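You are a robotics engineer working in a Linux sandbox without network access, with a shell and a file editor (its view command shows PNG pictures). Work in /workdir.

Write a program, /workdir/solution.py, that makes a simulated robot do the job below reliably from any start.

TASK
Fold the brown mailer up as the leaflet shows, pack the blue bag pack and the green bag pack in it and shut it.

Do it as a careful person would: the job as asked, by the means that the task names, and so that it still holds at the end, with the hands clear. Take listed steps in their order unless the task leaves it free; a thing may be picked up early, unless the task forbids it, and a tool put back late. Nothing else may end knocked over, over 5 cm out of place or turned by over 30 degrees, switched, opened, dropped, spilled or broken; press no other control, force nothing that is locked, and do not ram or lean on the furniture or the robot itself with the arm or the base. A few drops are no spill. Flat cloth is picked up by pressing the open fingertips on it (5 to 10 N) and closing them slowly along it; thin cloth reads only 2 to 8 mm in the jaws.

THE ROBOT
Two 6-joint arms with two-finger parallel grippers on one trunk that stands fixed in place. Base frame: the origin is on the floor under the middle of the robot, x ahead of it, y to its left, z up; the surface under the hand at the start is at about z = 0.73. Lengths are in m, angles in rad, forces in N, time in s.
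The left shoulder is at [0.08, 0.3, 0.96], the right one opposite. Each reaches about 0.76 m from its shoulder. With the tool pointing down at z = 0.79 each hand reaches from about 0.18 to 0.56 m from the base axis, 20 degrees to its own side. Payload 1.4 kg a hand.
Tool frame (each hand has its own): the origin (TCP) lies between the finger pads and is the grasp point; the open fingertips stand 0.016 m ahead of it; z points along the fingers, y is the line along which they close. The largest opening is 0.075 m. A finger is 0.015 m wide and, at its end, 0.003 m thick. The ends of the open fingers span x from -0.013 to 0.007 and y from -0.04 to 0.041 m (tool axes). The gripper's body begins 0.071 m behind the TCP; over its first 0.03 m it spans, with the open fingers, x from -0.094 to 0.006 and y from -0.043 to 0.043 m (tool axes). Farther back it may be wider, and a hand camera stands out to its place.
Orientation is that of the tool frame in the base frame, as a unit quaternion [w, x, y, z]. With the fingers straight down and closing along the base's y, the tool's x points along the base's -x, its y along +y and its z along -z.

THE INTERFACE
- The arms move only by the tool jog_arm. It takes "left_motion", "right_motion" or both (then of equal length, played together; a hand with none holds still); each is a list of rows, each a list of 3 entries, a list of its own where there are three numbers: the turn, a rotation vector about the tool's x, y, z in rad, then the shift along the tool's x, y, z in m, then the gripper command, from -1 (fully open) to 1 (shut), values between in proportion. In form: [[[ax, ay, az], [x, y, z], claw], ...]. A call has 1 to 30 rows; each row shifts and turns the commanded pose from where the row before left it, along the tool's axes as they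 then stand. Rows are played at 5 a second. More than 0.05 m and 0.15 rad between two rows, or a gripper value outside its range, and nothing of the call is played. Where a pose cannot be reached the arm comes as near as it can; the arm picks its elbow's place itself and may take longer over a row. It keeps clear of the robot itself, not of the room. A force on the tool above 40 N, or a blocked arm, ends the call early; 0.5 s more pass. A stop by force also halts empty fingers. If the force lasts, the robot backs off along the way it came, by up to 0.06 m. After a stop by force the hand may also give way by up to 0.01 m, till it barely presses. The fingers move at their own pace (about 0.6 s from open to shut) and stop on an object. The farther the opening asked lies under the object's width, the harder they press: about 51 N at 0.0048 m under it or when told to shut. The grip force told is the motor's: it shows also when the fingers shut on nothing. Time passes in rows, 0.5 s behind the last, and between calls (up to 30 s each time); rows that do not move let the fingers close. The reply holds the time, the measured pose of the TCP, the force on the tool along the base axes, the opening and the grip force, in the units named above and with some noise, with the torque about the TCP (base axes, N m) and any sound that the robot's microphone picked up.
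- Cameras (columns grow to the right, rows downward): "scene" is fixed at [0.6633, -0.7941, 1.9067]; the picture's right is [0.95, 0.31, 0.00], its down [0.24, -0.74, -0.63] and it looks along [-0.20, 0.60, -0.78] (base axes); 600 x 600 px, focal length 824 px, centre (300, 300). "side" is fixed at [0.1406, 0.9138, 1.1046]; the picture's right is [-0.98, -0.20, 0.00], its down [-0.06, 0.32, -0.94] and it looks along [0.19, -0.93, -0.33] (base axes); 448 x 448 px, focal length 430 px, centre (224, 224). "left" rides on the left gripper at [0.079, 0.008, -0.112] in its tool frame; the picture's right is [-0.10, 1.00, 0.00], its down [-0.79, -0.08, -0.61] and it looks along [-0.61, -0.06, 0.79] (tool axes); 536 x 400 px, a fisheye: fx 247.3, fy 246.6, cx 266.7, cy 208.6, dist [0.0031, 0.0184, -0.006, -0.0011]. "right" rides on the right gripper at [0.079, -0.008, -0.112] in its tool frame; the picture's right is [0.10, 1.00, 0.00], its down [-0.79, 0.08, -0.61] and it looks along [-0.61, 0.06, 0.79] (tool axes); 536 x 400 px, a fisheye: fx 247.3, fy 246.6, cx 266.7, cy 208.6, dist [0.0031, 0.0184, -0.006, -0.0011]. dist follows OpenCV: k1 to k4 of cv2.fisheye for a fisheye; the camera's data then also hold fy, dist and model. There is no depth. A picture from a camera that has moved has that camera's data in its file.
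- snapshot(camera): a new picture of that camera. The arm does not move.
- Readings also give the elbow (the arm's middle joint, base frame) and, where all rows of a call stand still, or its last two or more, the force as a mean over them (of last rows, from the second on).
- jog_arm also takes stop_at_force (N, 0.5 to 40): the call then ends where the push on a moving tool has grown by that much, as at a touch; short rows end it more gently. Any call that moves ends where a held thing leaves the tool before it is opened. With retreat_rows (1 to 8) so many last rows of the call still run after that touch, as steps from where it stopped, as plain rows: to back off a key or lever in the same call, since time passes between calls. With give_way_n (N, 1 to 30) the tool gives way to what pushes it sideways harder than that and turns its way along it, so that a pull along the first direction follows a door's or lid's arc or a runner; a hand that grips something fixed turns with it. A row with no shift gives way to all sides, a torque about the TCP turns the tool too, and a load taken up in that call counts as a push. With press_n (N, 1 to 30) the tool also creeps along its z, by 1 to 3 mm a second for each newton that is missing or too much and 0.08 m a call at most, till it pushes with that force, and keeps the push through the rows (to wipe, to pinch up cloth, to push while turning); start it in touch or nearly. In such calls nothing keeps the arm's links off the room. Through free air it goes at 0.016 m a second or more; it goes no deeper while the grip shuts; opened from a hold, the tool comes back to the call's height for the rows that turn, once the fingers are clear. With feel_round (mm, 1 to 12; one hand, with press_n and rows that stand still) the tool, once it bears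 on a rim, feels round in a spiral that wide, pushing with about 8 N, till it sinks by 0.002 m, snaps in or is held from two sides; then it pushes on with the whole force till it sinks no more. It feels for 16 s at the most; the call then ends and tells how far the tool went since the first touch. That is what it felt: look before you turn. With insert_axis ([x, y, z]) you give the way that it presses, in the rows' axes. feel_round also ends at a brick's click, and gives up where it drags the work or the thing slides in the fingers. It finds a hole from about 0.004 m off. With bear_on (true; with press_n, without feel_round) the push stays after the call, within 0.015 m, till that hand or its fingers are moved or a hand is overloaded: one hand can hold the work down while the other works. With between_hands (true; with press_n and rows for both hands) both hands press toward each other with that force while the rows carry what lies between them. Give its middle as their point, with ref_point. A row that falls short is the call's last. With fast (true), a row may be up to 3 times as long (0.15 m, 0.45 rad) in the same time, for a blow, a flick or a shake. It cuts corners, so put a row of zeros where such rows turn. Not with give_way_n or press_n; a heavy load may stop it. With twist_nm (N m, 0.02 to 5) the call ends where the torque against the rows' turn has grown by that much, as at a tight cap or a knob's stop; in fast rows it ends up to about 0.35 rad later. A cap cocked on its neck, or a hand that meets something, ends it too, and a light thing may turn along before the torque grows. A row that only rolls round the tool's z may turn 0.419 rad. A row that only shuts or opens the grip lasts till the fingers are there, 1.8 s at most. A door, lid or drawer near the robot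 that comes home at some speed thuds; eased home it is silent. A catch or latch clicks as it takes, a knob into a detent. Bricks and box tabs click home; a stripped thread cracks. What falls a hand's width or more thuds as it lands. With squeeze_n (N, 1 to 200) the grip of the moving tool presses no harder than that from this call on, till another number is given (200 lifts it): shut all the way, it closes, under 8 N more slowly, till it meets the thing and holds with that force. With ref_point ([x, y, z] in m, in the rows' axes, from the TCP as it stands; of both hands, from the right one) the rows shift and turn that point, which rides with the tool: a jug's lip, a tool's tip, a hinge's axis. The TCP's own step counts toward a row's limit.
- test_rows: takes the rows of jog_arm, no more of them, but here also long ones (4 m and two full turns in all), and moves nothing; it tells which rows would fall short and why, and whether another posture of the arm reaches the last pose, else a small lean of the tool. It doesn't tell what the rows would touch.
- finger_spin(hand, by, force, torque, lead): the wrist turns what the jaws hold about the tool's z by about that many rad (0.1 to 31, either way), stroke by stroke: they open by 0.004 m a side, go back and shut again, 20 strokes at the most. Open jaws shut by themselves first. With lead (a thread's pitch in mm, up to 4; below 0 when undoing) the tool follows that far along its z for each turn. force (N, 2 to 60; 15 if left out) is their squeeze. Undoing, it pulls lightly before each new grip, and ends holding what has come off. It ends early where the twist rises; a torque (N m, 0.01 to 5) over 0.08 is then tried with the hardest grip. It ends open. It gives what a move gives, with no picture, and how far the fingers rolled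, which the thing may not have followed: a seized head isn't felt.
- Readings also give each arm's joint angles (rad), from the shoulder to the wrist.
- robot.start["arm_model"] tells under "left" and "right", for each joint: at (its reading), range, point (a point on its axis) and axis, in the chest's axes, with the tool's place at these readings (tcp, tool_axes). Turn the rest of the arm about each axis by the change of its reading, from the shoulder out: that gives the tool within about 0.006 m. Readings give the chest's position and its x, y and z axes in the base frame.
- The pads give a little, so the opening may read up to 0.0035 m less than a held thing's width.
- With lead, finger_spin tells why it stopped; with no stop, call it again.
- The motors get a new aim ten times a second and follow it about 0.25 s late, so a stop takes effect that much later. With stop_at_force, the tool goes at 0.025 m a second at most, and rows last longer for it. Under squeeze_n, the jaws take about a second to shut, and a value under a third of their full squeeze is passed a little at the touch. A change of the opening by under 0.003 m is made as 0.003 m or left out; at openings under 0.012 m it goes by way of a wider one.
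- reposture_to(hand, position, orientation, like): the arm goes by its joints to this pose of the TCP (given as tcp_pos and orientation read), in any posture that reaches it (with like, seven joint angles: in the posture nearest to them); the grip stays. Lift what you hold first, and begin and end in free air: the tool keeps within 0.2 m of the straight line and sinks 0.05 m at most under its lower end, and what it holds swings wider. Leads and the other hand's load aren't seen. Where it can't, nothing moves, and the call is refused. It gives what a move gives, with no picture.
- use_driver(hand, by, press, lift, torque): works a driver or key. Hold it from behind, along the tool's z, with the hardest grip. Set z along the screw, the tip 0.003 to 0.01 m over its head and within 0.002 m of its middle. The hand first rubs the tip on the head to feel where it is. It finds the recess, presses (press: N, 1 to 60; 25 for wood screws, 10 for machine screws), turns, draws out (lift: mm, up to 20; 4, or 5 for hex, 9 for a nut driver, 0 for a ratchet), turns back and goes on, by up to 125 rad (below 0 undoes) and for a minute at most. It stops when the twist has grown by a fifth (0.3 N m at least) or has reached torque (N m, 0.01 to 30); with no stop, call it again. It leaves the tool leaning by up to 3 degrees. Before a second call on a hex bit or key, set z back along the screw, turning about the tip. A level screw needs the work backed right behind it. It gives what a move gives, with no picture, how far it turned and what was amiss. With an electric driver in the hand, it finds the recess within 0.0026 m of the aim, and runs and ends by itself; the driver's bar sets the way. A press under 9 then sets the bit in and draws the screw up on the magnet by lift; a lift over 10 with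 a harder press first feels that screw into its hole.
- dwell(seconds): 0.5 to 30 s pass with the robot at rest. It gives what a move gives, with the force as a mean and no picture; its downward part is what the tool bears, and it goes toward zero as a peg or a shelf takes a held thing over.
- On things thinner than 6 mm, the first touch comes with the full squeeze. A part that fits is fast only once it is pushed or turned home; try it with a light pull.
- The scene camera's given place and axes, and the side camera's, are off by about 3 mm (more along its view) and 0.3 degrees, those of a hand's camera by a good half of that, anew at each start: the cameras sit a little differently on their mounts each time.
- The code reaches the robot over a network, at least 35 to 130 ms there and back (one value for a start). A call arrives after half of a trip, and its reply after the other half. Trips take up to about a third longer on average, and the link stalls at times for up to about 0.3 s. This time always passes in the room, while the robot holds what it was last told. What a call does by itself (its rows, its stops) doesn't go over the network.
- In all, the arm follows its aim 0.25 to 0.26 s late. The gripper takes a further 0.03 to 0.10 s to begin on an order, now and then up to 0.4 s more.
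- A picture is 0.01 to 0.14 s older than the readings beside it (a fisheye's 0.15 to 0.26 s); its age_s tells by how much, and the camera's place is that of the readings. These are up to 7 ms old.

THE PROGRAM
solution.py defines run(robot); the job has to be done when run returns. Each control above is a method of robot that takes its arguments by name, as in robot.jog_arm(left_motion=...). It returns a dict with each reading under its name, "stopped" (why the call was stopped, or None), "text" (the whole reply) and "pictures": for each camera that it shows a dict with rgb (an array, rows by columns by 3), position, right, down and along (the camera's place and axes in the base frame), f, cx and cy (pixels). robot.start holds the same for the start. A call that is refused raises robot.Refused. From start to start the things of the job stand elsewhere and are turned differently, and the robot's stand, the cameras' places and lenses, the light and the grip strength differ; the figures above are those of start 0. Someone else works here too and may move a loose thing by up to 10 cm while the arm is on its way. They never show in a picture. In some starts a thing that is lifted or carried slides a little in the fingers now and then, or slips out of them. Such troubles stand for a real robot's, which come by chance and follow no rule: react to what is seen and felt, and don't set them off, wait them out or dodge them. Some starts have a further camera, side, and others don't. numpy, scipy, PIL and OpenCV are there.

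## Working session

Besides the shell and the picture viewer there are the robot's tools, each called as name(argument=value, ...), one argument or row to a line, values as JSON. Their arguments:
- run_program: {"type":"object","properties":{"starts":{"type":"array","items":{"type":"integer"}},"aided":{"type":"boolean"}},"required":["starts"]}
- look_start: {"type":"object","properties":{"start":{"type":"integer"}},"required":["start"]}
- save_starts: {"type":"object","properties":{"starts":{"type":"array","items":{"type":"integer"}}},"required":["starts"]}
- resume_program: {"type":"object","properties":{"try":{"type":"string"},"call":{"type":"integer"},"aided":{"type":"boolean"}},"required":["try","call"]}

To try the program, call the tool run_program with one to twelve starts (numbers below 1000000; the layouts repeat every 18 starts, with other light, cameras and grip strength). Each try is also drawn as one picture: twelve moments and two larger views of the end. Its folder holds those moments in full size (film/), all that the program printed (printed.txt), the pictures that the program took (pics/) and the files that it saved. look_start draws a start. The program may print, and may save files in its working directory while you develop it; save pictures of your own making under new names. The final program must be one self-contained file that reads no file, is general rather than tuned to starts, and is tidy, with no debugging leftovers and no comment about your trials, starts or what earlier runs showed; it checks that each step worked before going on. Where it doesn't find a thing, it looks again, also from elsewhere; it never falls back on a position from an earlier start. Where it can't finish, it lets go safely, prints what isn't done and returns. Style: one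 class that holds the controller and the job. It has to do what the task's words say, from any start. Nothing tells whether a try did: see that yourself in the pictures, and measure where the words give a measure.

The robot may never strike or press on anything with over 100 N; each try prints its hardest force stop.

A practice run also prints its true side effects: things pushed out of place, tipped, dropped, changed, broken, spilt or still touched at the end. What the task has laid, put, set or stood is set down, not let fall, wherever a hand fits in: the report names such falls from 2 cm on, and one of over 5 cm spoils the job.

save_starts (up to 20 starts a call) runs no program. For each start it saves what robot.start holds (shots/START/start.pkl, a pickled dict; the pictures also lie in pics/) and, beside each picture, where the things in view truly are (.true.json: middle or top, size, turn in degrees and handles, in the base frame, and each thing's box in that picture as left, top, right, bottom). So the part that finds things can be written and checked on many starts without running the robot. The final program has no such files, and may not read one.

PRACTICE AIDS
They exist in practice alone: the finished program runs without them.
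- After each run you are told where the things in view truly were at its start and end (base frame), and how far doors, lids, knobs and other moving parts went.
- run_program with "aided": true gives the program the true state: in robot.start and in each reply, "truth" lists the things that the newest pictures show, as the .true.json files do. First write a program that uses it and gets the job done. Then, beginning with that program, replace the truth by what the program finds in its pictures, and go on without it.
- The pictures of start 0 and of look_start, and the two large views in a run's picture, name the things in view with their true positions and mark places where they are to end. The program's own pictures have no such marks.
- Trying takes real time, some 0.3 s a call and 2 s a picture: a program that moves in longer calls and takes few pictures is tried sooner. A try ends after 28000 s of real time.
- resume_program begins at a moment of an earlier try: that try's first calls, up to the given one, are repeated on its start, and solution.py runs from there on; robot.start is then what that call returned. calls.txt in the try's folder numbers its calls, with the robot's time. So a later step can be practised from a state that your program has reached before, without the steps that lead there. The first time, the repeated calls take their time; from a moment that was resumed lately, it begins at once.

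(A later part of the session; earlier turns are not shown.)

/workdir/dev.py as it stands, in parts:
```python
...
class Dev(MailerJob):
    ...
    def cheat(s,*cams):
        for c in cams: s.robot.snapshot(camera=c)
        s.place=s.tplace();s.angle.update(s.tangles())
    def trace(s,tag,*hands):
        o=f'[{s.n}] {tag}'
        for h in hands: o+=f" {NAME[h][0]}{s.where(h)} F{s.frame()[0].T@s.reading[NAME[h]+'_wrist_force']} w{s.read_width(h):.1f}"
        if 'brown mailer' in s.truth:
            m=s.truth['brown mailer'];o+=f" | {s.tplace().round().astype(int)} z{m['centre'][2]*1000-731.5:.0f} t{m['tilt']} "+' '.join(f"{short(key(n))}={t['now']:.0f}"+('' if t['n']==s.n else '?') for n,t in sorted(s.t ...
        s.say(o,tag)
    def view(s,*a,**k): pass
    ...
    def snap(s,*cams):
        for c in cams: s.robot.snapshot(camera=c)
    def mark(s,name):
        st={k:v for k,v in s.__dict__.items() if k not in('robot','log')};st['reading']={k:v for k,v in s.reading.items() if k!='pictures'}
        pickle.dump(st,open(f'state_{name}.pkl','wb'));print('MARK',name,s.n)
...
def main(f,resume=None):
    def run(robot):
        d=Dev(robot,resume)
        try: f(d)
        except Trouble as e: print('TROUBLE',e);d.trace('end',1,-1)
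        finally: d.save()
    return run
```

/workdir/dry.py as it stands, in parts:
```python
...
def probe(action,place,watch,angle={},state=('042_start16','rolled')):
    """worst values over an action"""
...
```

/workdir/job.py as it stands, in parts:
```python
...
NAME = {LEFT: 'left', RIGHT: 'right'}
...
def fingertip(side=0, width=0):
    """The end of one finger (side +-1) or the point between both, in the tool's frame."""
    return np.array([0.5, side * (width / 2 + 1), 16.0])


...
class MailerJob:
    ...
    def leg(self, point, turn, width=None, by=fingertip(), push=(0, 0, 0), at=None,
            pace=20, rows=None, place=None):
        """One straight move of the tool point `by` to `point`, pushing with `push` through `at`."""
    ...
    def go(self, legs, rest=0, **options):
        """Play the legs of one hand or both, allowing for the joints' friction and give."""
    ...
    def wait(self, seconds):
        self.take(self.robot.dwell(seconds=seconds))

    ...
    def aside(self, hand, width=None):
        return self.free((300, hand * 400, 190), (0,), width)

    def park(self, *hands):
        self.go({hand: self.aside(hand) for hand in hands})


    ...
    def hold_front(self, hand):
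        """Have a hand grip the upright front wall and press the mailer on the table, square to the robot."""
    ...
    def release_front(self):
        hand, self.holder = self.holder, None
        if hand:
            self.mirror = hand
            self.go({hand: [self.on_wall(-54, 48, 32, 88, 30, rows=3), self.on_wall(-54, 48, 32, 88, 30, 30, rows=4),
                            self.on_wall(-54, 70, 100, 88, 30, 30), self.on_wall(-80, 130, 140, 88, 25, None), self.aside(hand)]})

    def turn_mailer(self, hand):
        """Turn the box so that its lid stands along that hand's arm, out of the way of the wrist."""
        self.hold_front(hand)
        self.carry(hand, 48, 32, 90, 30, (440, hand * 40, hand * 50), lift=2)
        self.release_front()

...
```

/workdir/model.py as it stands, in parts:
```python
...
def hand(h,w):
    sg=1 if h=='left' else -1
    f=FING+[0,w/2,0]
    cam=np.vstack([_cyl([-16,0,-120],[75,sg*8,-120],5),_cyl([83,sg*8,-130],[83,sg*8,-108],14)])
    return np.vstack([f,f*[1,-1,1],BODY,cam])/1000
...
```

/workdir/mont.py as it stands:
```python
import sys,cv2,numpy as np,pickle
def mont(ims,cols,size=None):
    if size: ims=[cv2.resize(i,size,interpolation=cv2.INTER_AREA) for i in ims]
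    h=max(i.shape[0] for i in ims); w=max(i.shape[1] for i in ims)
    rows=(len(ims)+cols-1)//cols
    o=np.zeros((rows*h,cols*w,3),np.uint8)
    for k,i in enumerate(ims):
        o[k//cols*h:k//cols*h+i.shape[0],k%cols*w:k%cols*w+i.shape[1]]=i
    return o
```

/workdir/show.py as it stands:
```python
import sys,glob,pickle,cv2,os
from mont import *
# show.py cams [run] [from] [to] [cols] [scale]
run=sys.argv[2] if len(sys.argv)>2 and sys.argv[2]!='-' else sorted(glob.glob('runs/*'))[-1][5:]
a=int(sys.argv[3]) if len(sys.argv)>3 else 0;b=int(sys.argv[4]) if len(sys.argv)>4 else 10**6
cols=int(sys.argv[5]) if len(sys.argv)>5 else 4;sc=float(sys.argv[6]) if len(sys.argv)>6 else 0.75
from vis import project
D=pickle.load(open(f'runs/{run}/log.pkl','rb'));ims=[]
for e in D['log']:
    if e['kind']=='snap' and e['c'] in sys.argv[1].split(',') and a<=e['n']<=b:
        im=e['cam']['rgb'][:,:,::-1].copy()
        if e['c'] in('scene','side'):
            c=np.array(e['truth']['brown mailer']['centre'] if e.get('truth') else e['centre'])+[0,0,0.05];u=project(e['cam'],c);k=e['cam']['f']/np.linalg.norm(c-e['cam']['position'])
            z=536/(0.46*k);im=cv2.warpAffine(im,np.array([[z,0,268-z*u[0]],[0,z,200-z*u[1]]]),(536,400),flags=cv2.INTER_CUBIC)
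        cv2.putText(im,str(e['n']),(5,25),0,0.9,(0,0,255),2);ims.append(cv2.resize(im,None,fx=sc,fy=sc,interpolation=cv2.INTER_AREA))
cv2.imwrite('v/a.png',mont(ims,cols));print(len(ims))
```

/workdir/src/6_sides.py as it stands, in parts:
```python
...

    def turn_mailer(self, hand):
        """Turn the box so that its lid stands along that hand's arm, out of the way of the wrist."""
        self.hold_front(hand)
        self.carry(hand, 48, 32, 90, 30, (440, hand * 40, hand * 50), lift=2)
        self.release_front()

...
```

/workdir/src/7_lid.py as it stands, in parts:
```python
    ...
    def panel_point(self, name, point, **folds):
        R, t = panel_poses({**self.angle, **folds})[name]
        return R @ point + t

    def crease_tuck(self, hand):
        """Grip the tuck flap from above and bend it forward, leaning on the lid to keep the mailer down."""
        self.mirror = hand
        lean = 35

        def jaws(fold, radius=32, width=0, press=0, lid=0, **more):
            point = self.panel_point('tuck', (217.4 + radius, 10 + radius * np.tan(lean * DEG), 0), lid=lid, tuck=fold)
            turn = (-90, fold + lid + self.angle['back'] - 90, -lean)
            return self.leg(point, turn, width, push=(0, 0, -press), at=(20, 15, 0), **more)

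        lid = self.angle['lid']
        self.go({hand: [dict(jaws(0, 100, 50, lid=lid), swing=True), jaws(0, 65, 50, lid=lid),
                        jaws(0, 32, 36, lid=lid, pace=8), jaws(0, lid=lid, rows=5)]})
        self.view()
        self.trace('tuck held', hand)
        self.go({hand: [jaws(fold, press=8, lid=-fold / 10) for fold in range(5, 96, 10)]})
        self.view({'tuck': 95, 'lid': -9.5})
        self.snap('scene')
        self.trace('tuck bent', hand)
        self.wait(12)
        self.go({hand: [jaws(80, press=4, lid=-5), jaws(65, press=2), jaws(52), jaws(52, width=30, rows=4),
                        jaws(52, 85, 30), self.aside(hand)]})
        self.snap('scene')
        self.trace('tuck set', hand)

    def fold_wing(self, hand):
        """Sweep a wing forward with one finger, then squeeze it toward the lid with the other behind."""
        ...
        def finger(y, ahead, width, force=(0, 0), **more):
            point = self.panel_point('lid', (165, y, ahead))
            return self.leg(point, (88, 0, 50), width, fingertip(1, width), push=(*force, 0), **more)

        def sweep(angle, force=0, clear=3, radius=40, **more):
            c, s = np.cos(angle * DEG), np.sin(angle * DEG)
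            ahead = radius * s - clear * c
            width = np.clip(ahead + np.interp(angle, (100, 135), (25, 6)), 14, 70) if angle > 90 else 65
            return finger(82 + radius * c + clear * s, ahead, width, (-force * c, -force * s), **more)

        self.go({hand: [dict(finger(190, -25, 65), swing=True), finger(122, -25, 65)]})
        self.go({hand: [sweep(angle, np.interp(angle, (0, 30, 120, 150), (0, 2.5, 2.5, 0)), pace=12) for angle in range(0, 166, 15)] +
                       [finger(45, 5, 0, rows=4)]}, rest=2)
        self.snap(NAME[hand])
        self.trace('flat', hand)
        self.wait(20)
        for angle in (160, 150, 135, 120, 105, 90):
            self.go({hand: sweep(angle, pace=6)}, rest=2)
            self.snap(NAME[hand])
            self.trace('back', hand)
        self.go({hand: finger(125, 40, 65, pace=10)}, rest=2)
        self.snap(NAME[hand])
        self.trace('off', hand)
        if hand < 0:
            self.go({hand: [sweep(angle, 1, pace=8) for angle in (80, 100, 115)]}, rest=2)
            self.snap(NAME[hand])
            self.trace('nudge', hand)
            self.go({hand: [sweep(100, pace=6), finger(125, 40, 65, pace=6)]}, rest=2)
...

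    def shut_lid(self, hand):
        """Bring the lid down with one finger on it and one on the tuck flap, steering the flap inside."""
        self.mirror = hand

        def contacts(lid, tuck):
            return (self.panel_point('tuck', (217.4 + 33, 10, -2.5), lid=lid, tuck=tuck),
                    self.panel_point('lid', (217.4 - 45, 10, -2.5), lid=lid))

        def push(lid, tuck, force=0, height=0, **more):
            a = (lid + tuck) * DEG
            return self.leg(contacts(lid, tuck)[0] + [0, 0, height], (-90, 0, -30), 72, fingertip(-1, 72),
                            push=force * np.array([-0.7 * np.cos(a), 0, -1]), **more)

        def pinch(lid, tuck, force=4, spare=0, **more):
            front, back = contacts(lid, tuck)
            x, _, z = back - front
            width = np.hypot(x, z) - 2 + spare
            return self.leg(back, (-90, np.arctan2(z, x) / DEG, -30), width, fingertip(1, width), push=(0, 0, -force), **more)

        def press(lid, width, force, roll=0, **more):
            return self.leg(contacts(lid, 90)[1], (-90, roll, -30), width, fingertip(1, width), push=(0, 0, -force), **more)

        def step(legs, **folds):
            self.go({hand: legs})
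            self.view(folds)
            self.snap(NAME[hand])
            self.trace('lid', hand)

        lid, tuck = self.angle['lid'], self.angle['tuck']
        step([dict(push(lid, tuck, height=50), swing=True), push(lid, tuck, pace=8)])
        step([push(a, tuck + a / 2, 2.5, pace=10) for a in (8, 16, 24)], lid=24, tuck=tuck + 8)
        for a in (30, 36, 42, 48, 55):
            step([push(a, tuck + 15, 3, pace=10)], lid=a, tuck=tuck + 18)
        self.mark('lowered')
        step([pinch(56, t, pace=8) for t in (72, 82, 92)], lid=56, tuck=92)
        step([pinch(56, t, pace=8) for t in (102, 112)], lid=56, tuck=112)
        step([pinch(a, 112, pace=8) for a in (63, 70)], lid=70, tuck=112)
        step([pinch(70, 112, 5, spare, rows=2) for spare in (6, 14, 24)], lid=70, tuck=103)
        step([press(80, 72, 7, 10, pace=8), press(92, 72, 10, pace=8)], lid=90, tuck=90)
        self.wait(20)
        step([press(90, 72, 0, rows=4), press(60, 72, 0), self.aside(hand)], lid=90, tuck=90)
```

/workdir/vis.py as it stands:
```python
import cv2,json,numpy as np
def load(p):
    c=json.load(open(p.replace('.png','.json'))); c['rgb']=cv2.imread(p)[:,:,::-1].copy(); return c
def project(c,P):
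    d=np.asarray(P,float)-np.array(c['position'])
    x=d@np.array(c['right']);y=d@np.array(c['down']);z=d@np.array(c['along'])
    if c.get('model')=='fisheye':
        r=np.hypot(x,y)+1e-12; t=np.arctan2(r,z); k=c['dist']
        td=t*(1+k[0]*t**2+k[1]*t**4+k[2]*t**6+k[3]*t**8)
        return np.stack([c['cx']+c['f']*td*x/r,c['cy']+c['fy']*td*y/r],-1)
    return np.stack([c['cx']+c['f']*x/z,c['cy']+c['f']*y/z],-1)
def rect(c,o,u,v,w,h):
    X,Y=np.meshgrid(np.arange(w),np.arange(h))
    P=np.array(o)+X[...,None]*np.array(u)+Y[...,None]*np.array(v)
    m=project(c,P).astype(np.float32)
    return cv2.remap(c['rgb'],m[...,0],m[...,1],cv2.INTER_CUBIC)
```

resume_program(
  try="047_start16",
  call=268,
  aided=true,
)

```text
start 16: the program ran to its end; ended at 943 s after 65 calls; force stops 0; side effects: none; picture: runs/050_start16/film.png
truly, at the start (base frame, m): brown mailer middle [0.508, -0.143, 0.731], turned 29.0 degrees; blue bag pack middle [0.609, 0.276, 0.738], turned 138.0 degrees; brown mailer inside top [0.506, -0.139, 0.733], turned 29.0 degrees; green bag pack middle [0.58, -0.358, 0.738], turned -87.0 degrees; brown mailer left inner wall middle [0.344, -0.235, 0.731], turned to -0.0 degrees (shut 90.0, open 0.0); brown mailer left front ear middle [0.449, -0.27, 0.731], turned to -0.0 degrees (shut 90.0, open 0.0); brown mailer left wall top middle [0.372, -0.219, 0.731], turned to -0.0 degrees (shut 90.0, open 0.0); brown mailer left outer wall middle [0.401, -0.203, 0.731], turned to -0.0 degrees (shut 90.0, open 0.0)
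truly, at the end (base frame, m): brown mailer middle [0.44, 0.036, 0.731], turned -41.0 degrees; blue bag pack middle [0.445, 0.035, 0.741], turned 137.0 degrees; brown mailer inside top [0.443, 0.039, 0.733], turned -41.0 degrees; green bag pack middle [0.445, 0.031, 0.758], turned -43.0 degrees; brown mailer left lid wing middle [0.403, 0.111, 0.844], turned to 103.4 degrees (shut 90.0, open 0.0); brown mailer left wall top middle [0.372, 0.095, 0.791], turned to 80.9 degrees (shut 90.0, open 0.0); brown mailer left outer wall middle [0.369, 0.097, 0.761], turned to 89.6 degrees (shut 90.0, open 0.0); brown mailer left inner wall middle [0.375, 0.092, 0.763], turned to 98.3 degrees (shut 90.0, open 0.0); brown mailer tuck flap middle [0.476, 0.077, 0.921], turned to -0.7 degrees (shut 90.0, open 0.0); brown mailer lid middle [0.475, 0.077, 0.843], turned to -0.5 degrees (shut 90.0, open 0.0); brown mailer back wall middle [0.475, 0.077, 0.761], turned to 90.2 degrees (shut 90.0, open 0.0); brown mailer right front ear middle [0.489, -0.046, 0.76], turned to 89.5 degrees (shut 90.0, open 0.0); brown mailer front wall middle [0.405, -0.005, 0.761], turned to 89.7 degrees (shut 90.0, open 0.0)
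truly, parts that move: brown mailer left inner wall turns from 90 (shut) to 0 (open) degrees: -0 at the start, -0 to 98.3 on the way, 98.3 at the end; brown mailer left front ear turns from 90 (shut) to 0 (open) degrees: -0 at the start, -0 to 89.5 on the way, 89.5 at the end; brown mailer left wall top turns from 90 (shut) to 0 (open) degrees: -0 at the start, -0 to 80.9 on the way, 80.9 at the end; brown mailer left outer wall turns from 90 (shut) to 0 (open) degrees: -0 at the start, -0 to 89.6 on the way, 89.6 at the end; brown mailer right lid wing turns from 90 (shut) to 0 (open) degrees: -0.8 at the start, -0.8 to 172 on the way, 103.5 at the end; brown mailer right wall top turns from 90 (shut) to 0 (open) degrees: 80.3 at the start, 80.3 to 80.3 on the way, 80.3 at the end; brown mailer right outer wall turns from 90 (shut) to 0 (open) degrees: 89.6 at the start, 89.6 to 89.6 on the way, 89.6 at the end; brown mailer right inner wall turns from 90 (shut) to 0 (open) degrees: 98.9 at the start, 98.9 to 98.9 on the way, 98.9 at the end
MARK wings 333
```

```bash
cd /workdir; cat runs/050_start16/full.txt | cut -c1-200
```

```text
[272] taken r[-57.1  52.5  33.4] F[0.8 6.1 3. ] w2.4 | [437 -27 -45] z0 t0 
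[278] flat l[ 54.9  51.7 113.3] F[ 6.   2.  -1.2] w6.2 | [428   2   1] z-0 t0 Lw=172
[281] back l[ 53.1  52.1 113.7] F[ 5.1  0.2 -0.9] w22.1 | [428   2   1] z-0 t0 Lw=156
[283] back l[ 47.1  54.  110.1] F[ 5.2 -0.9 -1.6] w28.1 | [428   2   1] z-0 t0 Lw=143
[285] back l[ 41.5  59.  109.8] F[ 4.8 -0.5 -1.9] w36.3 | [428   2   1] z-0 t0 Lw=127
[287] back l[ 45.4  66.7 116.7] F[-2.8  0.1  0.1] w50.3 | [428   2   1] z-0 t0 Lw=117
[289] back l[ 47.  77. 112.] F[-3.3 -0.7  0.4] w62.2 | [428   2   1] z-0 t0 Lw=104
[291] back l[ 46.7  87.9 111.7] F[-5.5 -1.1  0.8] w65.2 | [428   2   1] z-0 t0 Lw=104
[293] off l[ 48.  129.2 111.7] F[-3.1 -2.   1. ] w65.2 | [428   2   1] z-0 t0 Lw=104
[295] wing set l[-120.5  401.6  191.8] F[3.4 0.  0.5] w65.2 | [428   2   1] z-0 t0 Lw=104?
[301] taken l[-51.1  50.3  32.7] F[-3.5  3.5  1.7] w2.4 | [428   1   1] z0 t0 Lw=103
[307] flat r[ 52.9  52.2 113.8] F[ 2.7  2.4 -0.6] w5.9 | [430   1   0] z0 t0 Lw=103 Rw=172
[310] back r[ 49.9  49.6 113.3] F[ 3.6  0.6 -1.6] w23.0 | [430   2   0] z0 t0 Lw=103? Rw=153
[312] back r[ 44.6  52.2 108.4] F[ 5.5 -0.9 -1.1] w29.0 | [430   2   0] z0 t0 Lw=103? Rw=142
[314] back r[ 40.9  59.1 109. ] F[ 5.  -1.1 -2. ] w36.1 | [430   2   0] z0 t0 Lw=103? Rw=128
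[316] back r[ 47.1  66.8 113.6] F[-4.5  0.4  0.5] w50.1 | [430   2   0] z0 t0 Lw=103? Rw=118
[318] back r[ 48.6  75.5 111.4] F[-5.9 -1.   0.7] w62.2 | [430   2   0] z0 t0 Lw=103 Rw=104
[320] back r[ 51.3  87.6 112.1] F[-6.7 -0.1  1.2] w65.1 | [430   2   0] z0 t0 Lw=103 Rw=104
[322] off r[ 49.7 127.2 110.2] F[-4.5 -2.3  0.5] w65.1 | [430   2   0] z0 t0 Lw=103 Rw=104
[324] nudge r[ 45.   64.6 114.6] F[ 5.1  0.3 -1.9] w54.0 | [430   2   0] z0 t0 Lw=103? Rw=117
[326] off r[ 49.4 125.5 112.5] F[-5.8 -1.6  0.4] w65.1 | [430   2   0] z0 t0 Lw=103 Rw=104
[328] wing set r[-130.1  396.5  193.5] F[ 4.  -0.3  0.8] w65.1 | [430   2   0] z0 t0 Lw=103 Rw=104?
[333] turned | [440  36  49] z-0 t0 Lw=103 Rw=104?
```

```bash
cd /workdir && python - <<'E'
s=open('src/7_lid.py').read()
a=s.index("        for angle in (160, 150, 135, 120, 105, 90):")
b=s.index("    def shut_lid")
s=s[:a]+'''        self.go({hand: [sweep(angle, rows=3) for angle in (160, 150, 135, 120, 105, 90)] +
                       [finger(125, 40, 65, pace=10), finger(170, 40, 65), self.aside(hand)]})
        self.snap('scene')
        self.trace('wing set', hand)

'''+s[b:]
s=s.replace("for a in (30, 36, 42, 48, 55):","for a in (32, 40, 48, 55):")
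s=s.replace("""        self.wait(20)
        step([press(90, 72, 0, rows=4), press(60, 72, 0), self.aside(hand)], lid=90, tuck=90)""","""        self.wait(20)
        self.snap('scene')
        self.trace('pressed', hand)
        step([press(90, 72, 0, rows=4), self.leg((0, 10, 130), (-90, 0, -30))], lid=90, tuck=90)
        self.park(hand)""")
open('src/7_lid.py','w').write(s)
E
cat > solution.py <<'E'
import sys,os; sys.path.insert(0,'/workdir')
from dev import *
def f(d):
    d.HIDE='ear|wall'
    for h in (1,-1):
        d.release_front();d.cheat('scene');d.hold_front(-h);d.cheat('scene');d.fold_wing(h)
    d.turn_mailer(1);d.cheat('scene');d.trace('turned');d.mark('wings')
    d.crease_tuck(1);d.cheat('scene');d.mark('tuck')
    d.shut_lid(1);d.snap('scene');d.trace('end');d.wait(20);d.snap('scene');d.trace('end')
run=main(f,('047_start16','packed'))
E
python dry.py | tail -12
```

```text
  call 303 (3): lim 0.99 l 4 1; hands 80 1; slab 169 3; body 222 2; tips 159 3; far -484; card -1 tf l 1;
  view 5  l {'tf': 0.5}
  call 304 (3): lim 1.04 l 4 1; hands 80 1; slab 152 3; body 208 3; tips 145 3; far -482; card -1 tf l 1;
  view 6  l {'tf': 0.2}
  view 7  l {'tf': -0.1}
  view 8  l {'l': -0.2, 'tf': -1.4}
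  view 9  l {'l': 0.1, 'tf': -1.4}
  view 10  l {'fw': 8.5, 'l': 0.1, 'tf': -1.4}
  view 11  l {'fw': 7.4, 'l': 0.2}
  view 12  l {'l': -1.5}
  call 312 (8): lim 1.14 l 3 1; hands 80 1; slab 102 1; body 121 1; tips 58 1; far -506; card -1 tf l 8;
  call 313 (11): lim 0.4 l 4 11; hands 80 1; slab 134 11; body 200 1; tips 130 1; far -515; card -1 tf l 3;
```

resume_program(
  try="047_start16",
  call=268,
  aided=true,
)

```text
start 16: the program ran to its end; ended at 1030 s after 73 calls; force stops 0; side effects: none; picture: runs/051_start16/film.png
truly, at the start (base frame, m): brown mailer middle [0.508, -0.143, 0.731], turned 29.0 degrees; blue bag pack middle [0.609, 0.276, 0.738], turned 138.0 degrees; brown mailer inside top [0.506, -0.139, 0.733], turned 29.0 degrees; green bag pack middle [0.58, -0.358, 0.738], turned -87.0 degrees; brown mailer left inner wall middle [0.344, -0.235, 0.731], turned to -0.0 degrees (shut 90.0, open 0.0); brown mailer left front ear middle [0.449, -0.27, 0.731], turned to -0.0 degrees (shut 90.0, open 0.0); brown mailer left wall top middle [0.372, -0.219, 0.731], turned to -0.0 degrees (shut 90.0, open 0.0); brown mailer left outer wall middle [0.401, -0.203, 0.731], turned to -0.0 degrees (shut 90.0, open 0.0)
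truly, at the end (base frame, m): brown mailer middle [0.461, 0.053, 0.731], turned -45.0 degrees; blue bag pack middle [0.463, 0.049, 0.741], turned 133.0 degrees; green bag pack middle [0.462, 0.045, 0.758], turned -46.0 degrees; brown mailer left wall top middle [0.397, 0.117, 0.791], turned to 80.9 degrees (shut 90.0, open 0.0); brown mailer left lid wing middle [0.405, 0.106, 0.804], turned to 103.2 degrees (shut 90.0, open 0.0); brown mailer left outer wall middle [0.395, 0.119, 0.761], turned to 89.6 degrees (shut 90.0, open 0.0); brown mailer left inner wall middle [0.4, 0.114, 0.763], turned to 98.3 degrees (shut 90.0, open 0.0); brown mailer lid middle [0.468, 0.06, 0.821], turned to 53.9 degrees (shut 90.0, open 0.0); brown mailer back wall middle [0.499, 0.091, 0.761], turned to 91.1 degrees (shut 90.0, open 0.0); brown mailer tuck flap middle [0.42, 0.012, 0.847], turned to 43.8 degrees (shut 90.0, open 0.0); brown mailer front wall middle [0.424, 0.015, 0.761], turned to 90.9 degrees (shut 90.0, open 0.0)
truly, parts that move: brown mailer left inner wall turns from 90 (shut) to 0 (open) degrees: -0 at the start, -0 to 98.3 on the way, 98.3 at the end; brown mailer left front ear turns from 90 (shut) to 0 (open) degrees: -0 at the start, -0 to 89.5 on the way, 89.5 at the end; brown mailer left wall top turns from 90 (shut) to 0 (open) degrees: -0 at the start, -0 to 80.9 on the way, 80.9 at the end; brown mailer left outer wall turns from 90 (shut) to 0 (open) degrees: -0 at the start, -0 to 89.6 on the way, 89.6 at the end; brown mailer right lid wing turns from 90 (shut) to 0 (open) degrees: -0.8 at the start, -0.8 to 172 on the way, 103.2 at the end; brown mailer right wall top turns from 90 (shut) to 0 (open) degrees: 80.3 at the start, 80.3 to 80.3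 on the way, 80.3 at the end; brown mailer right outer wall turns from 90 (shut) to 0 (open) degrees: 89.6 at the start, 89.6 to 89.6 on the way, 89.6 at the end; brown mailer right inner wall turns from 90 (shut) to 0 (open) degrees: 98.9 at the start, 98.9 to 98.9 on the way, 98.9 at the end
MARK wings 303
MARK tuck 311
MARK lowered 323
```

```bash
cd /workdir; cat runs/051_start16/full.txt | cut -c1-200; python show.py left,scene - 300 400 5 0.6
```

```text
[272] taken r[-57.4  52.5  33.1] F[0.8 6.1 3.1] w2.4 | [437 -27 -45] z0 t0 
[278] flat l[ 53.   51.3 114.7] F[ 6.   2.7 -1.6] w6.2 | [427   3   1] z0 t0 Lw=172
[282] wing set l[-120.1  398.1  193.7] F[3.8 1.1 1.6] w65.2 | [427   3   1] z-0 t0 Lw=104
[288] taken l[-51.9  50.   33.3] F[-3.9  3.3  1.7] w2.5 | [427   2   1] z0 t0 Lw=103
[294] flat r[ 52.3  51.6 114.2] F[-2.6  2.  -2.4] w6.2 | [427   2   0] z0 t0 Lw=103 Rw=172
[298] wing set r[-128.5  398.2  193.6] F[4.2 1.2 0. ] w65.1 | [428   2   0] z0 t0 Lw=103 Rw=104?
[303] turned | [439  37  49] z-0 t0 Lw=103 Rw=104?
[304] tuck held l[ 58.   36.7 193.8] F[0.4 3.  4.8] w2.1 | [439  38  49] z-0 t0 Lw=103 Rw=103
[306] tuck bent l[ 32.7  31.1 163.6] F[-0.5 -1.2  8.8] w2.1 | [447  40  46] z2 t2 Lw=103 lid=5 Rw=103 tuck=84
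[310] tuck set l[186.8 346.1 192.3] F[-0.4  0.  -2.5] w30.1 | [450  41  48] z-0 t0 Lw=103 Rw=103? tuck=49
[313] lid l[ 65.3   8.8 189.3] F[ 0.6 -0.2  2.2] w72.1 | [450  41  48] z-0 t0 Lw=103 lid=2 Rw=103 tuck=51
[315] lid l[ 23.8  11.6 165.3] F[ 2.2 -2.3  2.2] w72.1 | [448  41  48] z0 t0 Lw=103 lid=21 Rw=103 tuck=64
[317] lid l[  5.7  11.3 150.3] F[ 0.3 -0.3  4.2] w72.2 | [448  41  48] z-0 t0 Lw=103 lid=32 Rw=103 tuck=66
[319] lid l[-11.   10.7 131.7] F[-0.9 -1.6  3.9] w72.2 | [448  41  48] z-0 t0 Lw=103 lid=43 Rw=103 tuck=68
[321] lid l[-19.7  11.3 116.3] F[0.2 0.1 4. ] w72.2 | [448  41  48] z-0 t0 Lw=103 lid=51 Rw=103 tuck=68
[323] lid l[-26.9  12.  101.3] F[-1.1 -1.   3.7] w72.2 | [448  41  48] z-0 t0 Lw=103 lid=59 Rw=103 tuck=68
[325] lid l[-32.6  16.5  89. ] F[-0.  -1.6  3.3] w56.6 | [451  45  47] z-0 t0 Lw=103 lid=67 Rw=103 tuck=63
[327] lid l[-29.7  20.1  79.2] F[-0.5 -1.1  3.8] w46.8 | [455  53  45] z-0 t0 Lw=103 lid=75 Rw=103 tuck=60
[329] lid l[-32.8  21.5  60.7] F[-0.1  0.1  5.3] w46.6 | [456  54  45] z-0 t0 Lw=103 lid=84 Rw=103 tuck=58
[331] lid l[-32.5  22.4  53.8] F[2.1 5.1 2.7] w70.8 | [456  55  45] z-0 t0 Lw=103 lid=85 Rw=103 tuck=52
[333] lid l[-36.8  21.5  62.5] F[-2.4  5.8 19.9] w70.7 | [456  55  45] z-0 t0 Lw=103 lid=87 Rw=103 tuck=33
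[335] pressed l[-36.6  20.4  63.5] F[-2.   5.5 17.1] w70.7 | [456  55  45] z-0 t0 Lw=103 lid=87 Rw=103 tuck=33
[337] lid l[  2.3   6.  134.9] F[-0.3  0.2 -2.3] w70.7 | [461  53  45] z-0 t0 Lw=103 lid=54 Rw=103 tuck=44
[339] end | [461  53  45] z-0 t0 Lw=103 lid=54 Rw=103? tuck=44
[341] end | [461  53  45] z-0 t0 Lw=103 lid=54 Rw=103? tuck=44
19
```

View /workdir/v/a.png

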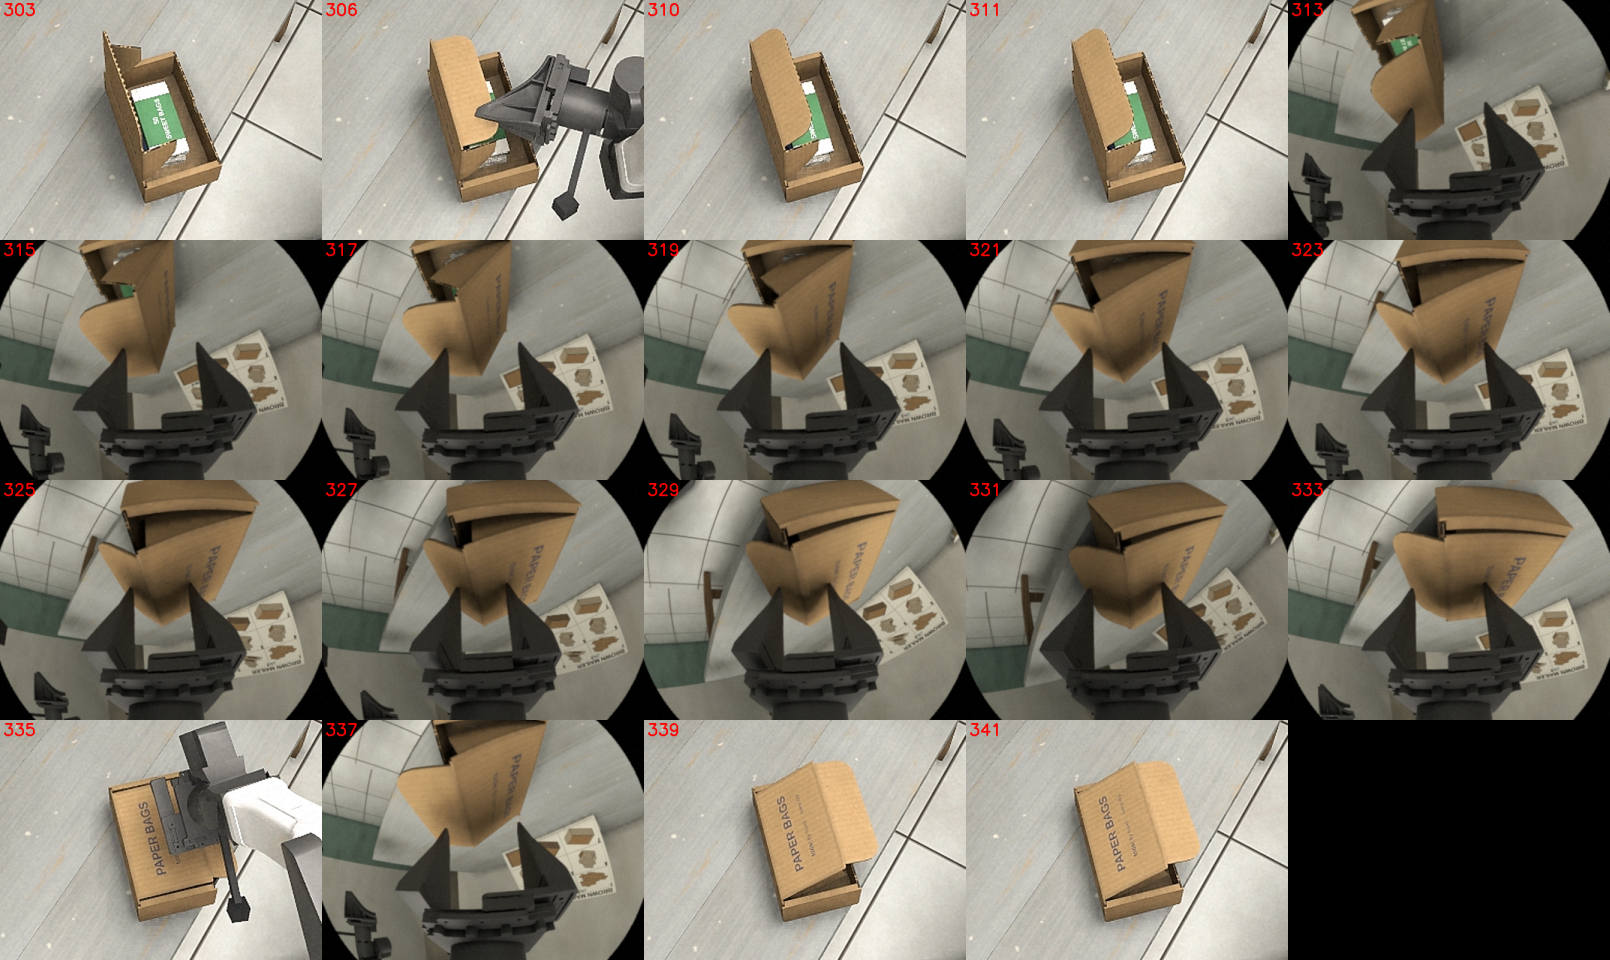

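```bash
cd /workdir && python - <<'E'
s=open('src/7_lid.py').read()
a=s.index("    def shut_lid")
s=s[:a]+'''    def shut_lid(self, hand):
        """Bring the lid down by its tuck flap and push the flap inside, against the other hand."""
        self.mirror = -hand

        def finger(lid, tuck, force=(0, 0), width=72, roll=18, height=0, **more):
            point = self.panel_point('tuck', (217.4 + 36, 0, -2.5), lid=lid, tuck=tuck) + [0, 0, height]
            return self.leg(point, (-90, roll, -30), width, fingertip(-1, width), push=(force[0], 0, -force[1]), **more)

        def stop(gap, force=0, height=38, **more):
            return self.leg((59 + gap, 0, height), (0, 0, 35), 70, push=(-force, 0, 0), **more)

        def press(lid, force, height=0, **more):
            point = self.panel_point('lid', (195, 0, -2.5), lid=lid) + [0, 0, height]
            return self.leg(point, (-90, 10, -30), 0, push=(0, 0, -force), **more)

        def step(legs, **folds):
            self.go(legs)
            self.view(folds)
            self.snap(NAME[hand])
            self.trace('lid', hand, -hand)

        lid, tuck = self.angle['lid'], self.angle['tuck']
        step({hand: [dict(finger(lid, tuck, roll=0, height=50), swing=True), finger(lid, tuck, roll=0, pace=8)]})
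        step({hand: [finger(a, tuck + min(a / 2, 15), (0, 2.5), roll=a / 3, pace=10) for a in range(8, 57, 8)]}, lid=56, tuck=tuck + 15)
        step({-hand: [dict(stop(60, height=120), swing=True), stop(20), stop(0, pace=6)]}, lid=56, tuck=tuck + 15)
        self.mark('lowered')
        for t, force in ((80, (2.5, 2.5)), (92, (4, 2.5)), (104, (6, 2.5)), (114, (7.5, 2))):
            step({hand: finger(56, t, force, rows=3), -hand: stop(0, force[0] - 1.5, rows=3)}, lid=56, tuck=t)
        step({hand: finger(57, 114, (7.5, 2), 53, 11, rows=4)}, lid=57, tuck=114)
        for a in (63, 69):
            step({hand: finger(a, 114, (7.5, 4), 53, 11, rows=3)}, lid=a, tuck=114)
        step({hand: [finger(69, 105, (0, 3), 53, 11, rows=3), finger(69, 95, (0, 0), 72, 11, height=10, rows=3), finger(69, 95, height=60)],
              -hand: [stop(0, rows=3), stop(20, rows=3), stop(60, height=120), self.aside(-hand)]}, lid=69, tuck=104)
        step({hand: [press(69, 0, 30, rows=4), press(69, 0, pace=8), press(80, 5, pace=6), press(92, 9, pace=6)]}, lid=90, tuck=90)
        self.wait(20)
        self.snap('scene')
        self.trace('pressed', hand)
        step({hand: [press(90, 0, rows=4), press(90, 0, 60)]}, lid=90, tuck=90)
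        self.park(hand)
'''
s=s.replace('''keep the mailer down."""
        self.mirror = hand''','''keep the mailer down."""
        self.mirror = -hand''')
open('src/7_lid.py','w').write(s)
s=open('src/6_sides.py').read()
s=s.replace("def turn_mailer(self, hand):","def turn_mailer(self, hand, y=40, turn=50):").replace("(440, hand * 40, hand * 50), lift=2","(440, hand * y, hand * turn), lift=2")
open('src/6_sides.py','w').write(s)
E
cat > solution.py <<'E'
import sys,os; sys.path.insert(0,'/workdir')
from dev import *
def f(d):
    d.HIDE='ear|wall'
    for h in (1,-1):
        d.release_front();d.cheat('scene');d.hold_front(-h);d.cheat('scene');d.fold_wing(h)
    if d.DRY: d.angle.update({('wing',1):103,('wing',-1):103});print('turn',d.n)
    d.turn_mailer(1,0,90);d.cheat('scene');d.trace('turned');d.mark('wings')
    d.crease_tuck(-1);d.cheat('scene');d.mark('tuck')
    if d.DRY: d.angle['tuck']=50;print('shut',d.n)
    d.shut_lid(-1);d.snap('scene');d.trace('end');d.wait(20);d.snap('scene');d.trace('end')
run=main(f,('047_start16','packed'))
E
python dry.py -v 5 6 11 | sed -n '/^turn/,$p'
```

```text
turn 290
  call 291 (4): lim 1.08 l 3 1; hands 80 1; slab 159 4; body 93 4; tips 31 4; far -473; card 15 llW l 3;
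  call 292 (4): lim 1.08 l 3 1; hands 80 1; slab 128 4; body 93 1; tips 31 1; far -473; card 15 llW l 1;
  call 293 (27): lim 0.97 l 3 8; hands 80 1; slab 58 21; body 93 27; tips 31 27; far -471; card -1 rlW l 23;
  call 294 (29): lim 0.4 l 4 29; hands 80 1; slab 60 7; body 93 1; tips 30 4; far -451; card -1 tf l 18;
294 turned
  call 295 (38): lim 0.31 r 4 22; hands 80 1; slab 146 33; body 194 33; tips 193 1; far -417; card -1 tf r 34;
  view 0  r {'tf': -1.5}
296 tuck held
  call 297 (32): lim 0.04 r 4 32; hands 80 1; slab 56 26; body 130 32; tips 148 32; far -458; card -1 tf r 1;
  view 1  r {'tf': -1.5}
298 tuck bent
  call 300 (33): lim 0.11 r 4 1; hands 80 1; slab 64 1; body 135 1; tips 153 1; far -458; card 10 tf r 14;
301 tuck set
shut 301
REACH right 24 44 [0.8 1.1 0.1 1.6 1.9 0.7]
  call 302 (44): lim -0.06 r 4 25; hands 80 1; slab 157 1; body 184 25; tips 187 44; far -453; card -1 tf r 44;
  view 2  r {'tf': -0.6}
303 lid
  call 304 (26): lim 0.46 r 4 1; hands 80 1; slab 127 26; body 165 26; tips 101 26; far -500; card -1 tf r 1;
  view 3  r {'tf': -1.4}
304 lid
  call 305 (30): lim 0.2 l 6 30; hands 40 30; slab 147 1; body 49 26; tips 24 27; far -540; card -1 bw l 30;
  view 4  l {'bw': -1.1}
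  view 4  r {'tf': -1.4}
305 lid
  call 306 (6): lim 0.2 l 6 4; hands 12 5; slab 115 1; body 49 2; tips 25 2; far -541; card -1 bw l 2;
  view 5  l {'bw': -1.1}
  view 5  r {'tf': -1.4}
306 lid
  call 307 (6): lim 0.2 l 6 4; hands 2 5; slab 124 1; body 49 2; tips 25 2; far -541; card -1 bw l 2;
  view 6  l {'bw': -1.1}
  view 6  r {'tf': -1.4}
307 lid
  call 308 (6): lim 0.2 l 6 4; hands 0 1; slab 121 5; body 49 2; tips 25 2; far -541; card -1 bw l 2;
  view 7  l {'bw': -1.1}
  view 7  r {'tf': -1.4}
308 lid
  call 309 (6): lim 0.2 l 6 4; hands 1 1; slab 123 3; body 49 2; tips 25 2; far -541; card -1 bw l 2;
  view 8  l {'bw': -1.1}
  view 8  r {'tf': -1.4}
309 lid
  call 310 (4): lim 1.23 r 3 1; hands 1 1; slab 122 4; body 144 4; tips 80 4; far -500; card -1 tf r 1;
  view 9  l {'bw': -1.1}
  view 9  r {'l': 2.2, 'tf': -1.5}
310 lid
  call 311 (3): lim 1.26 r 3 2; hands 1 1; slab 109 3; body 134 3; tips 70 3; far -500; card -1 tf r 1;
  view 10  l {'bw': -1.1}
  view 10  r {'l': -1.3, 'tf': -1.5}
311 lid
  call 312 (3): lim 1.24 r 3 3; hands 12 1; slab 109 1; body 124 3; tips 60 3; far -500; card 1 tf r 1;
  view 11  l {'bw': -1.1}
  view 11  r {'fw': 9.3, 'l': -1.4, 'tf': -1.5}
312 lid
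  call 313 (46): lim 0.2 l 6 4; hands 16 1; slab 111 5; body 49 2; tips 25 2; far -541; card -1 bw l 2;
313 lid
  call 314 (14): lim 1.12 r 4 4; hands 80 1; slab 90 14; body 117 14; tips 58 14; far -499; card 6 tf r 4;
  view 13  r {'l': -1.4}
314 lid
315 pressed
  call 316 (7): lim 1.13 r 4 7; hands 80 1; slab 98 1; body 118 1; tips 59 1; far -499; card 12 tf r 7;
316 lid
  call 317 (12): lim 0.38 r 4 12; hands 80 1; slab 133 12; body 189 1; tips 125 1; far -510; card 49 tf r 1;
317 end
318 end
```

View /workdir/v/a.png

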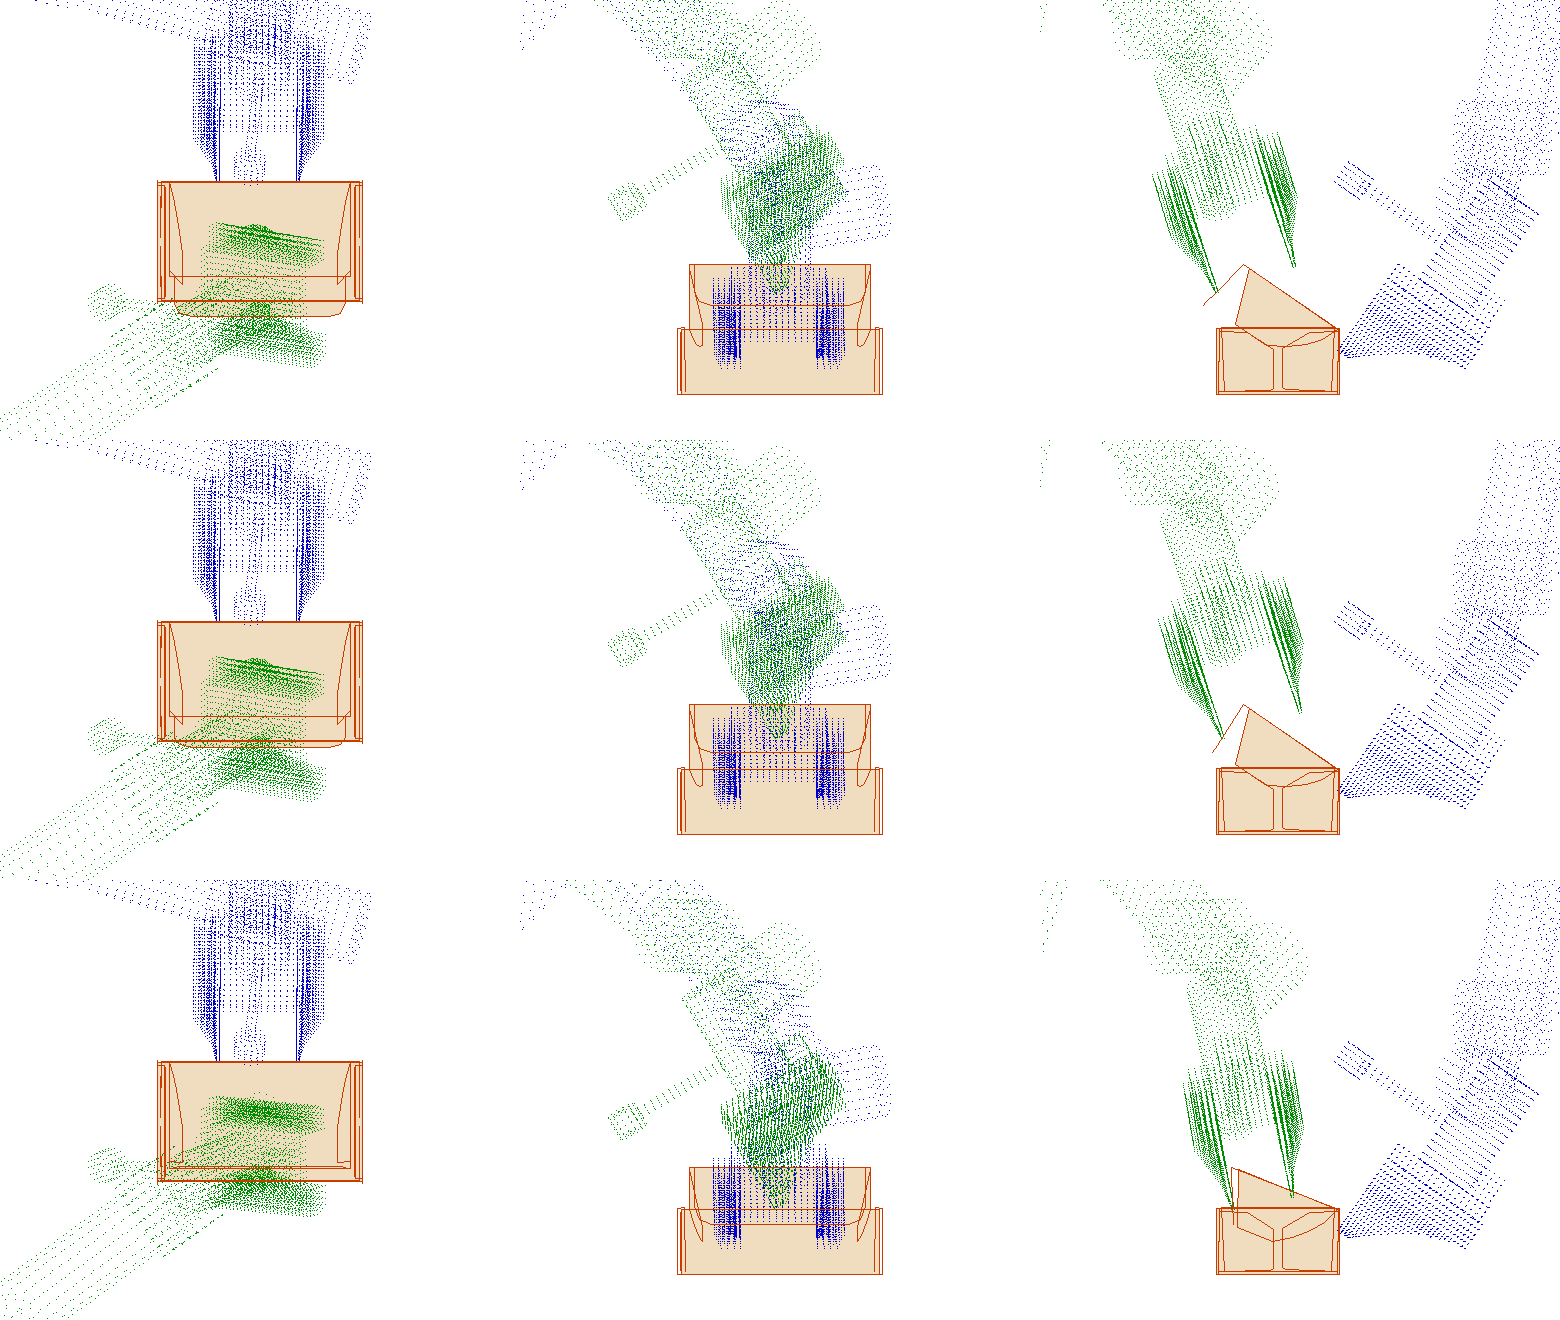

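```bash
cd /workdir && python - <<'E'
s=open('src/7_lid.py').read()
s=s.replace("return self.leg((59 + gap, 0, height), (0, 0, 35), 70, push=(-force, 0, 0), **more)","return self.leg((58 + gap, 0, height), (-90, -58, -10), 0, push=(-force, 0, 0), **more)")
s=s.replace("        lean = 35\n","        lean = self.LEAN\n").replace("(-90, roll, -30), width, fingertip(-1, width), push=(force[0]","(-90, roll, -self.L2), width, fingertip(-1, width), push=(force[0]")
s=s.replace("height=50), swing=True), finger(lid, tuck, roll=0, pace=8)","height=35), swing=True), finger(lid, tuck, roll=0, pace=8)")
open('src/7_lid.py','w').write(s)
E
cat > t1.py <<'E'
from dry import *
import dry
Dev.snap=lambda *a:None
A={('wing',1):103,('wing',-1):103}
for pl in((440,-50,90),(440,-90,90),(440,-50,75),(440,-50,105),(400,-50,90),(470,-50,90)):
  for Dev.LEAN in(20,35,50):
    print(pl,Dev.LEAN,'crease',probe(lambda d:d.crease_tuck(-1),pl,None,A))
  for Dev.L2 in(30,40):
    print(pl,Dev.L2,'shut',probe(lambda d:d.shut_lid(-1),pl,None,{**A,'tuck':50}),W['hands'])
E
python t1.py
```

```text
(440, -50, 90) 20 crease lim 0.0 r 4 22; slab 95 65; far -494;
(440, -50, 90) 35 crease lim 0.02 r 4 64; slab 57 59; far -458;
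(440, -50, 90) 50 crease lim -0.16 r 4 62; slab 19 52; far -415;
(440, -50, 90) 30 shut lim 0.38 r 4 188; slab 87 170; far -550; (4, 102)
(440, -50, 90) 40 shut lim 0.38 r 4 188; slab 87 170; far -550; (2, 102)
(440, -90, 90) 20 crease lim 0.16 r 4 20; slab 96 60; far -494;
(440, -90, 90) 35 crease lim -0.01 r 4 61; slab 58 58; far -458;
(440, -90, 90) 50 crease lim -0.24 r 4 61; slab 19 52; far -415;
(440, -90, 90) 30 shut lim 0.38 r 4 185; slab 85 168; far -547; (4, 108)
(440, -90, 90) 40 shut lim 0.38 r 4 186; slab 85 169; far -547; (4, 109)
(440, -50, 75) 20 crease lim -0.5 r 4 23; slab 82 77; far -484;
(440, -50, 75) 35 crease lim -0.02 r 4 69; slab 46 69; far -445;
(440, -50, 75) 50 crease lim -0.1 r 4 70; slab 23 70; far -418;
(440, -50, 75) 30 shut lim 0.17 r 4 23; slab 80 179; far -623; (0, 121)
(440, -50, 75) 40 shut lim 0.38 r 4 192; slab 80 174; far -623; (0, 106)
(440, -50, 105) 20 crease lim 0.21 r 4 21; slab 118 57; far -504;
(440, -50, 105) 35 crease lim 0.15 r 4 59; slab 73 57; far -474;
(440, -50, 105) 50 crease lim -0.12 r 4 60; slab 28 53; far -435;
(440, -50, 105) 30 shut lim 0.38 r 4 183; slab 96 64; far -525; (4, 106)
(440, -50, 105) 40 shut lim 0.38 r 4 183; slab 96 64; far -516; (7, 95)
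(400, -50, 90) 20 crease lim 0.1 r 4 22; slab 58 64; far -454;
(400, -50, 90) 35 crease lim -0.1 r 4 63; slab 21 61; far -418;
(400, -50, 90) 50 crease lim -0.29 r 4 64; slab 0 52; far -379;
(400, -50, 90) 30 shut lim 0.38 r 4 185; slab 49 168; far -509; (6, 100)
(400, -50, 90) 40 shut lim 0.38 r 4 184; slab 49 167; far -509; (4, 99)
(470, -50, 90) 20 crease lim -0.33 r 4 22; slab 124 70; far -524;
(470, -50, 90) 35 crease lim 0.11 r 4 64; slab 85 59; far -488;
(470, -50, 90) 50 crease lim -0.07 r 4 60; slab 47 50; far -445;
(470, -50, 90) 30 shut lim 0.36 r 4 22; slab 116 171; far -581; (2, 103)
(470, -50, 90) 40 shut lim 0.38 r 4 188; slab 116 170; far -581; (1, 102)
```

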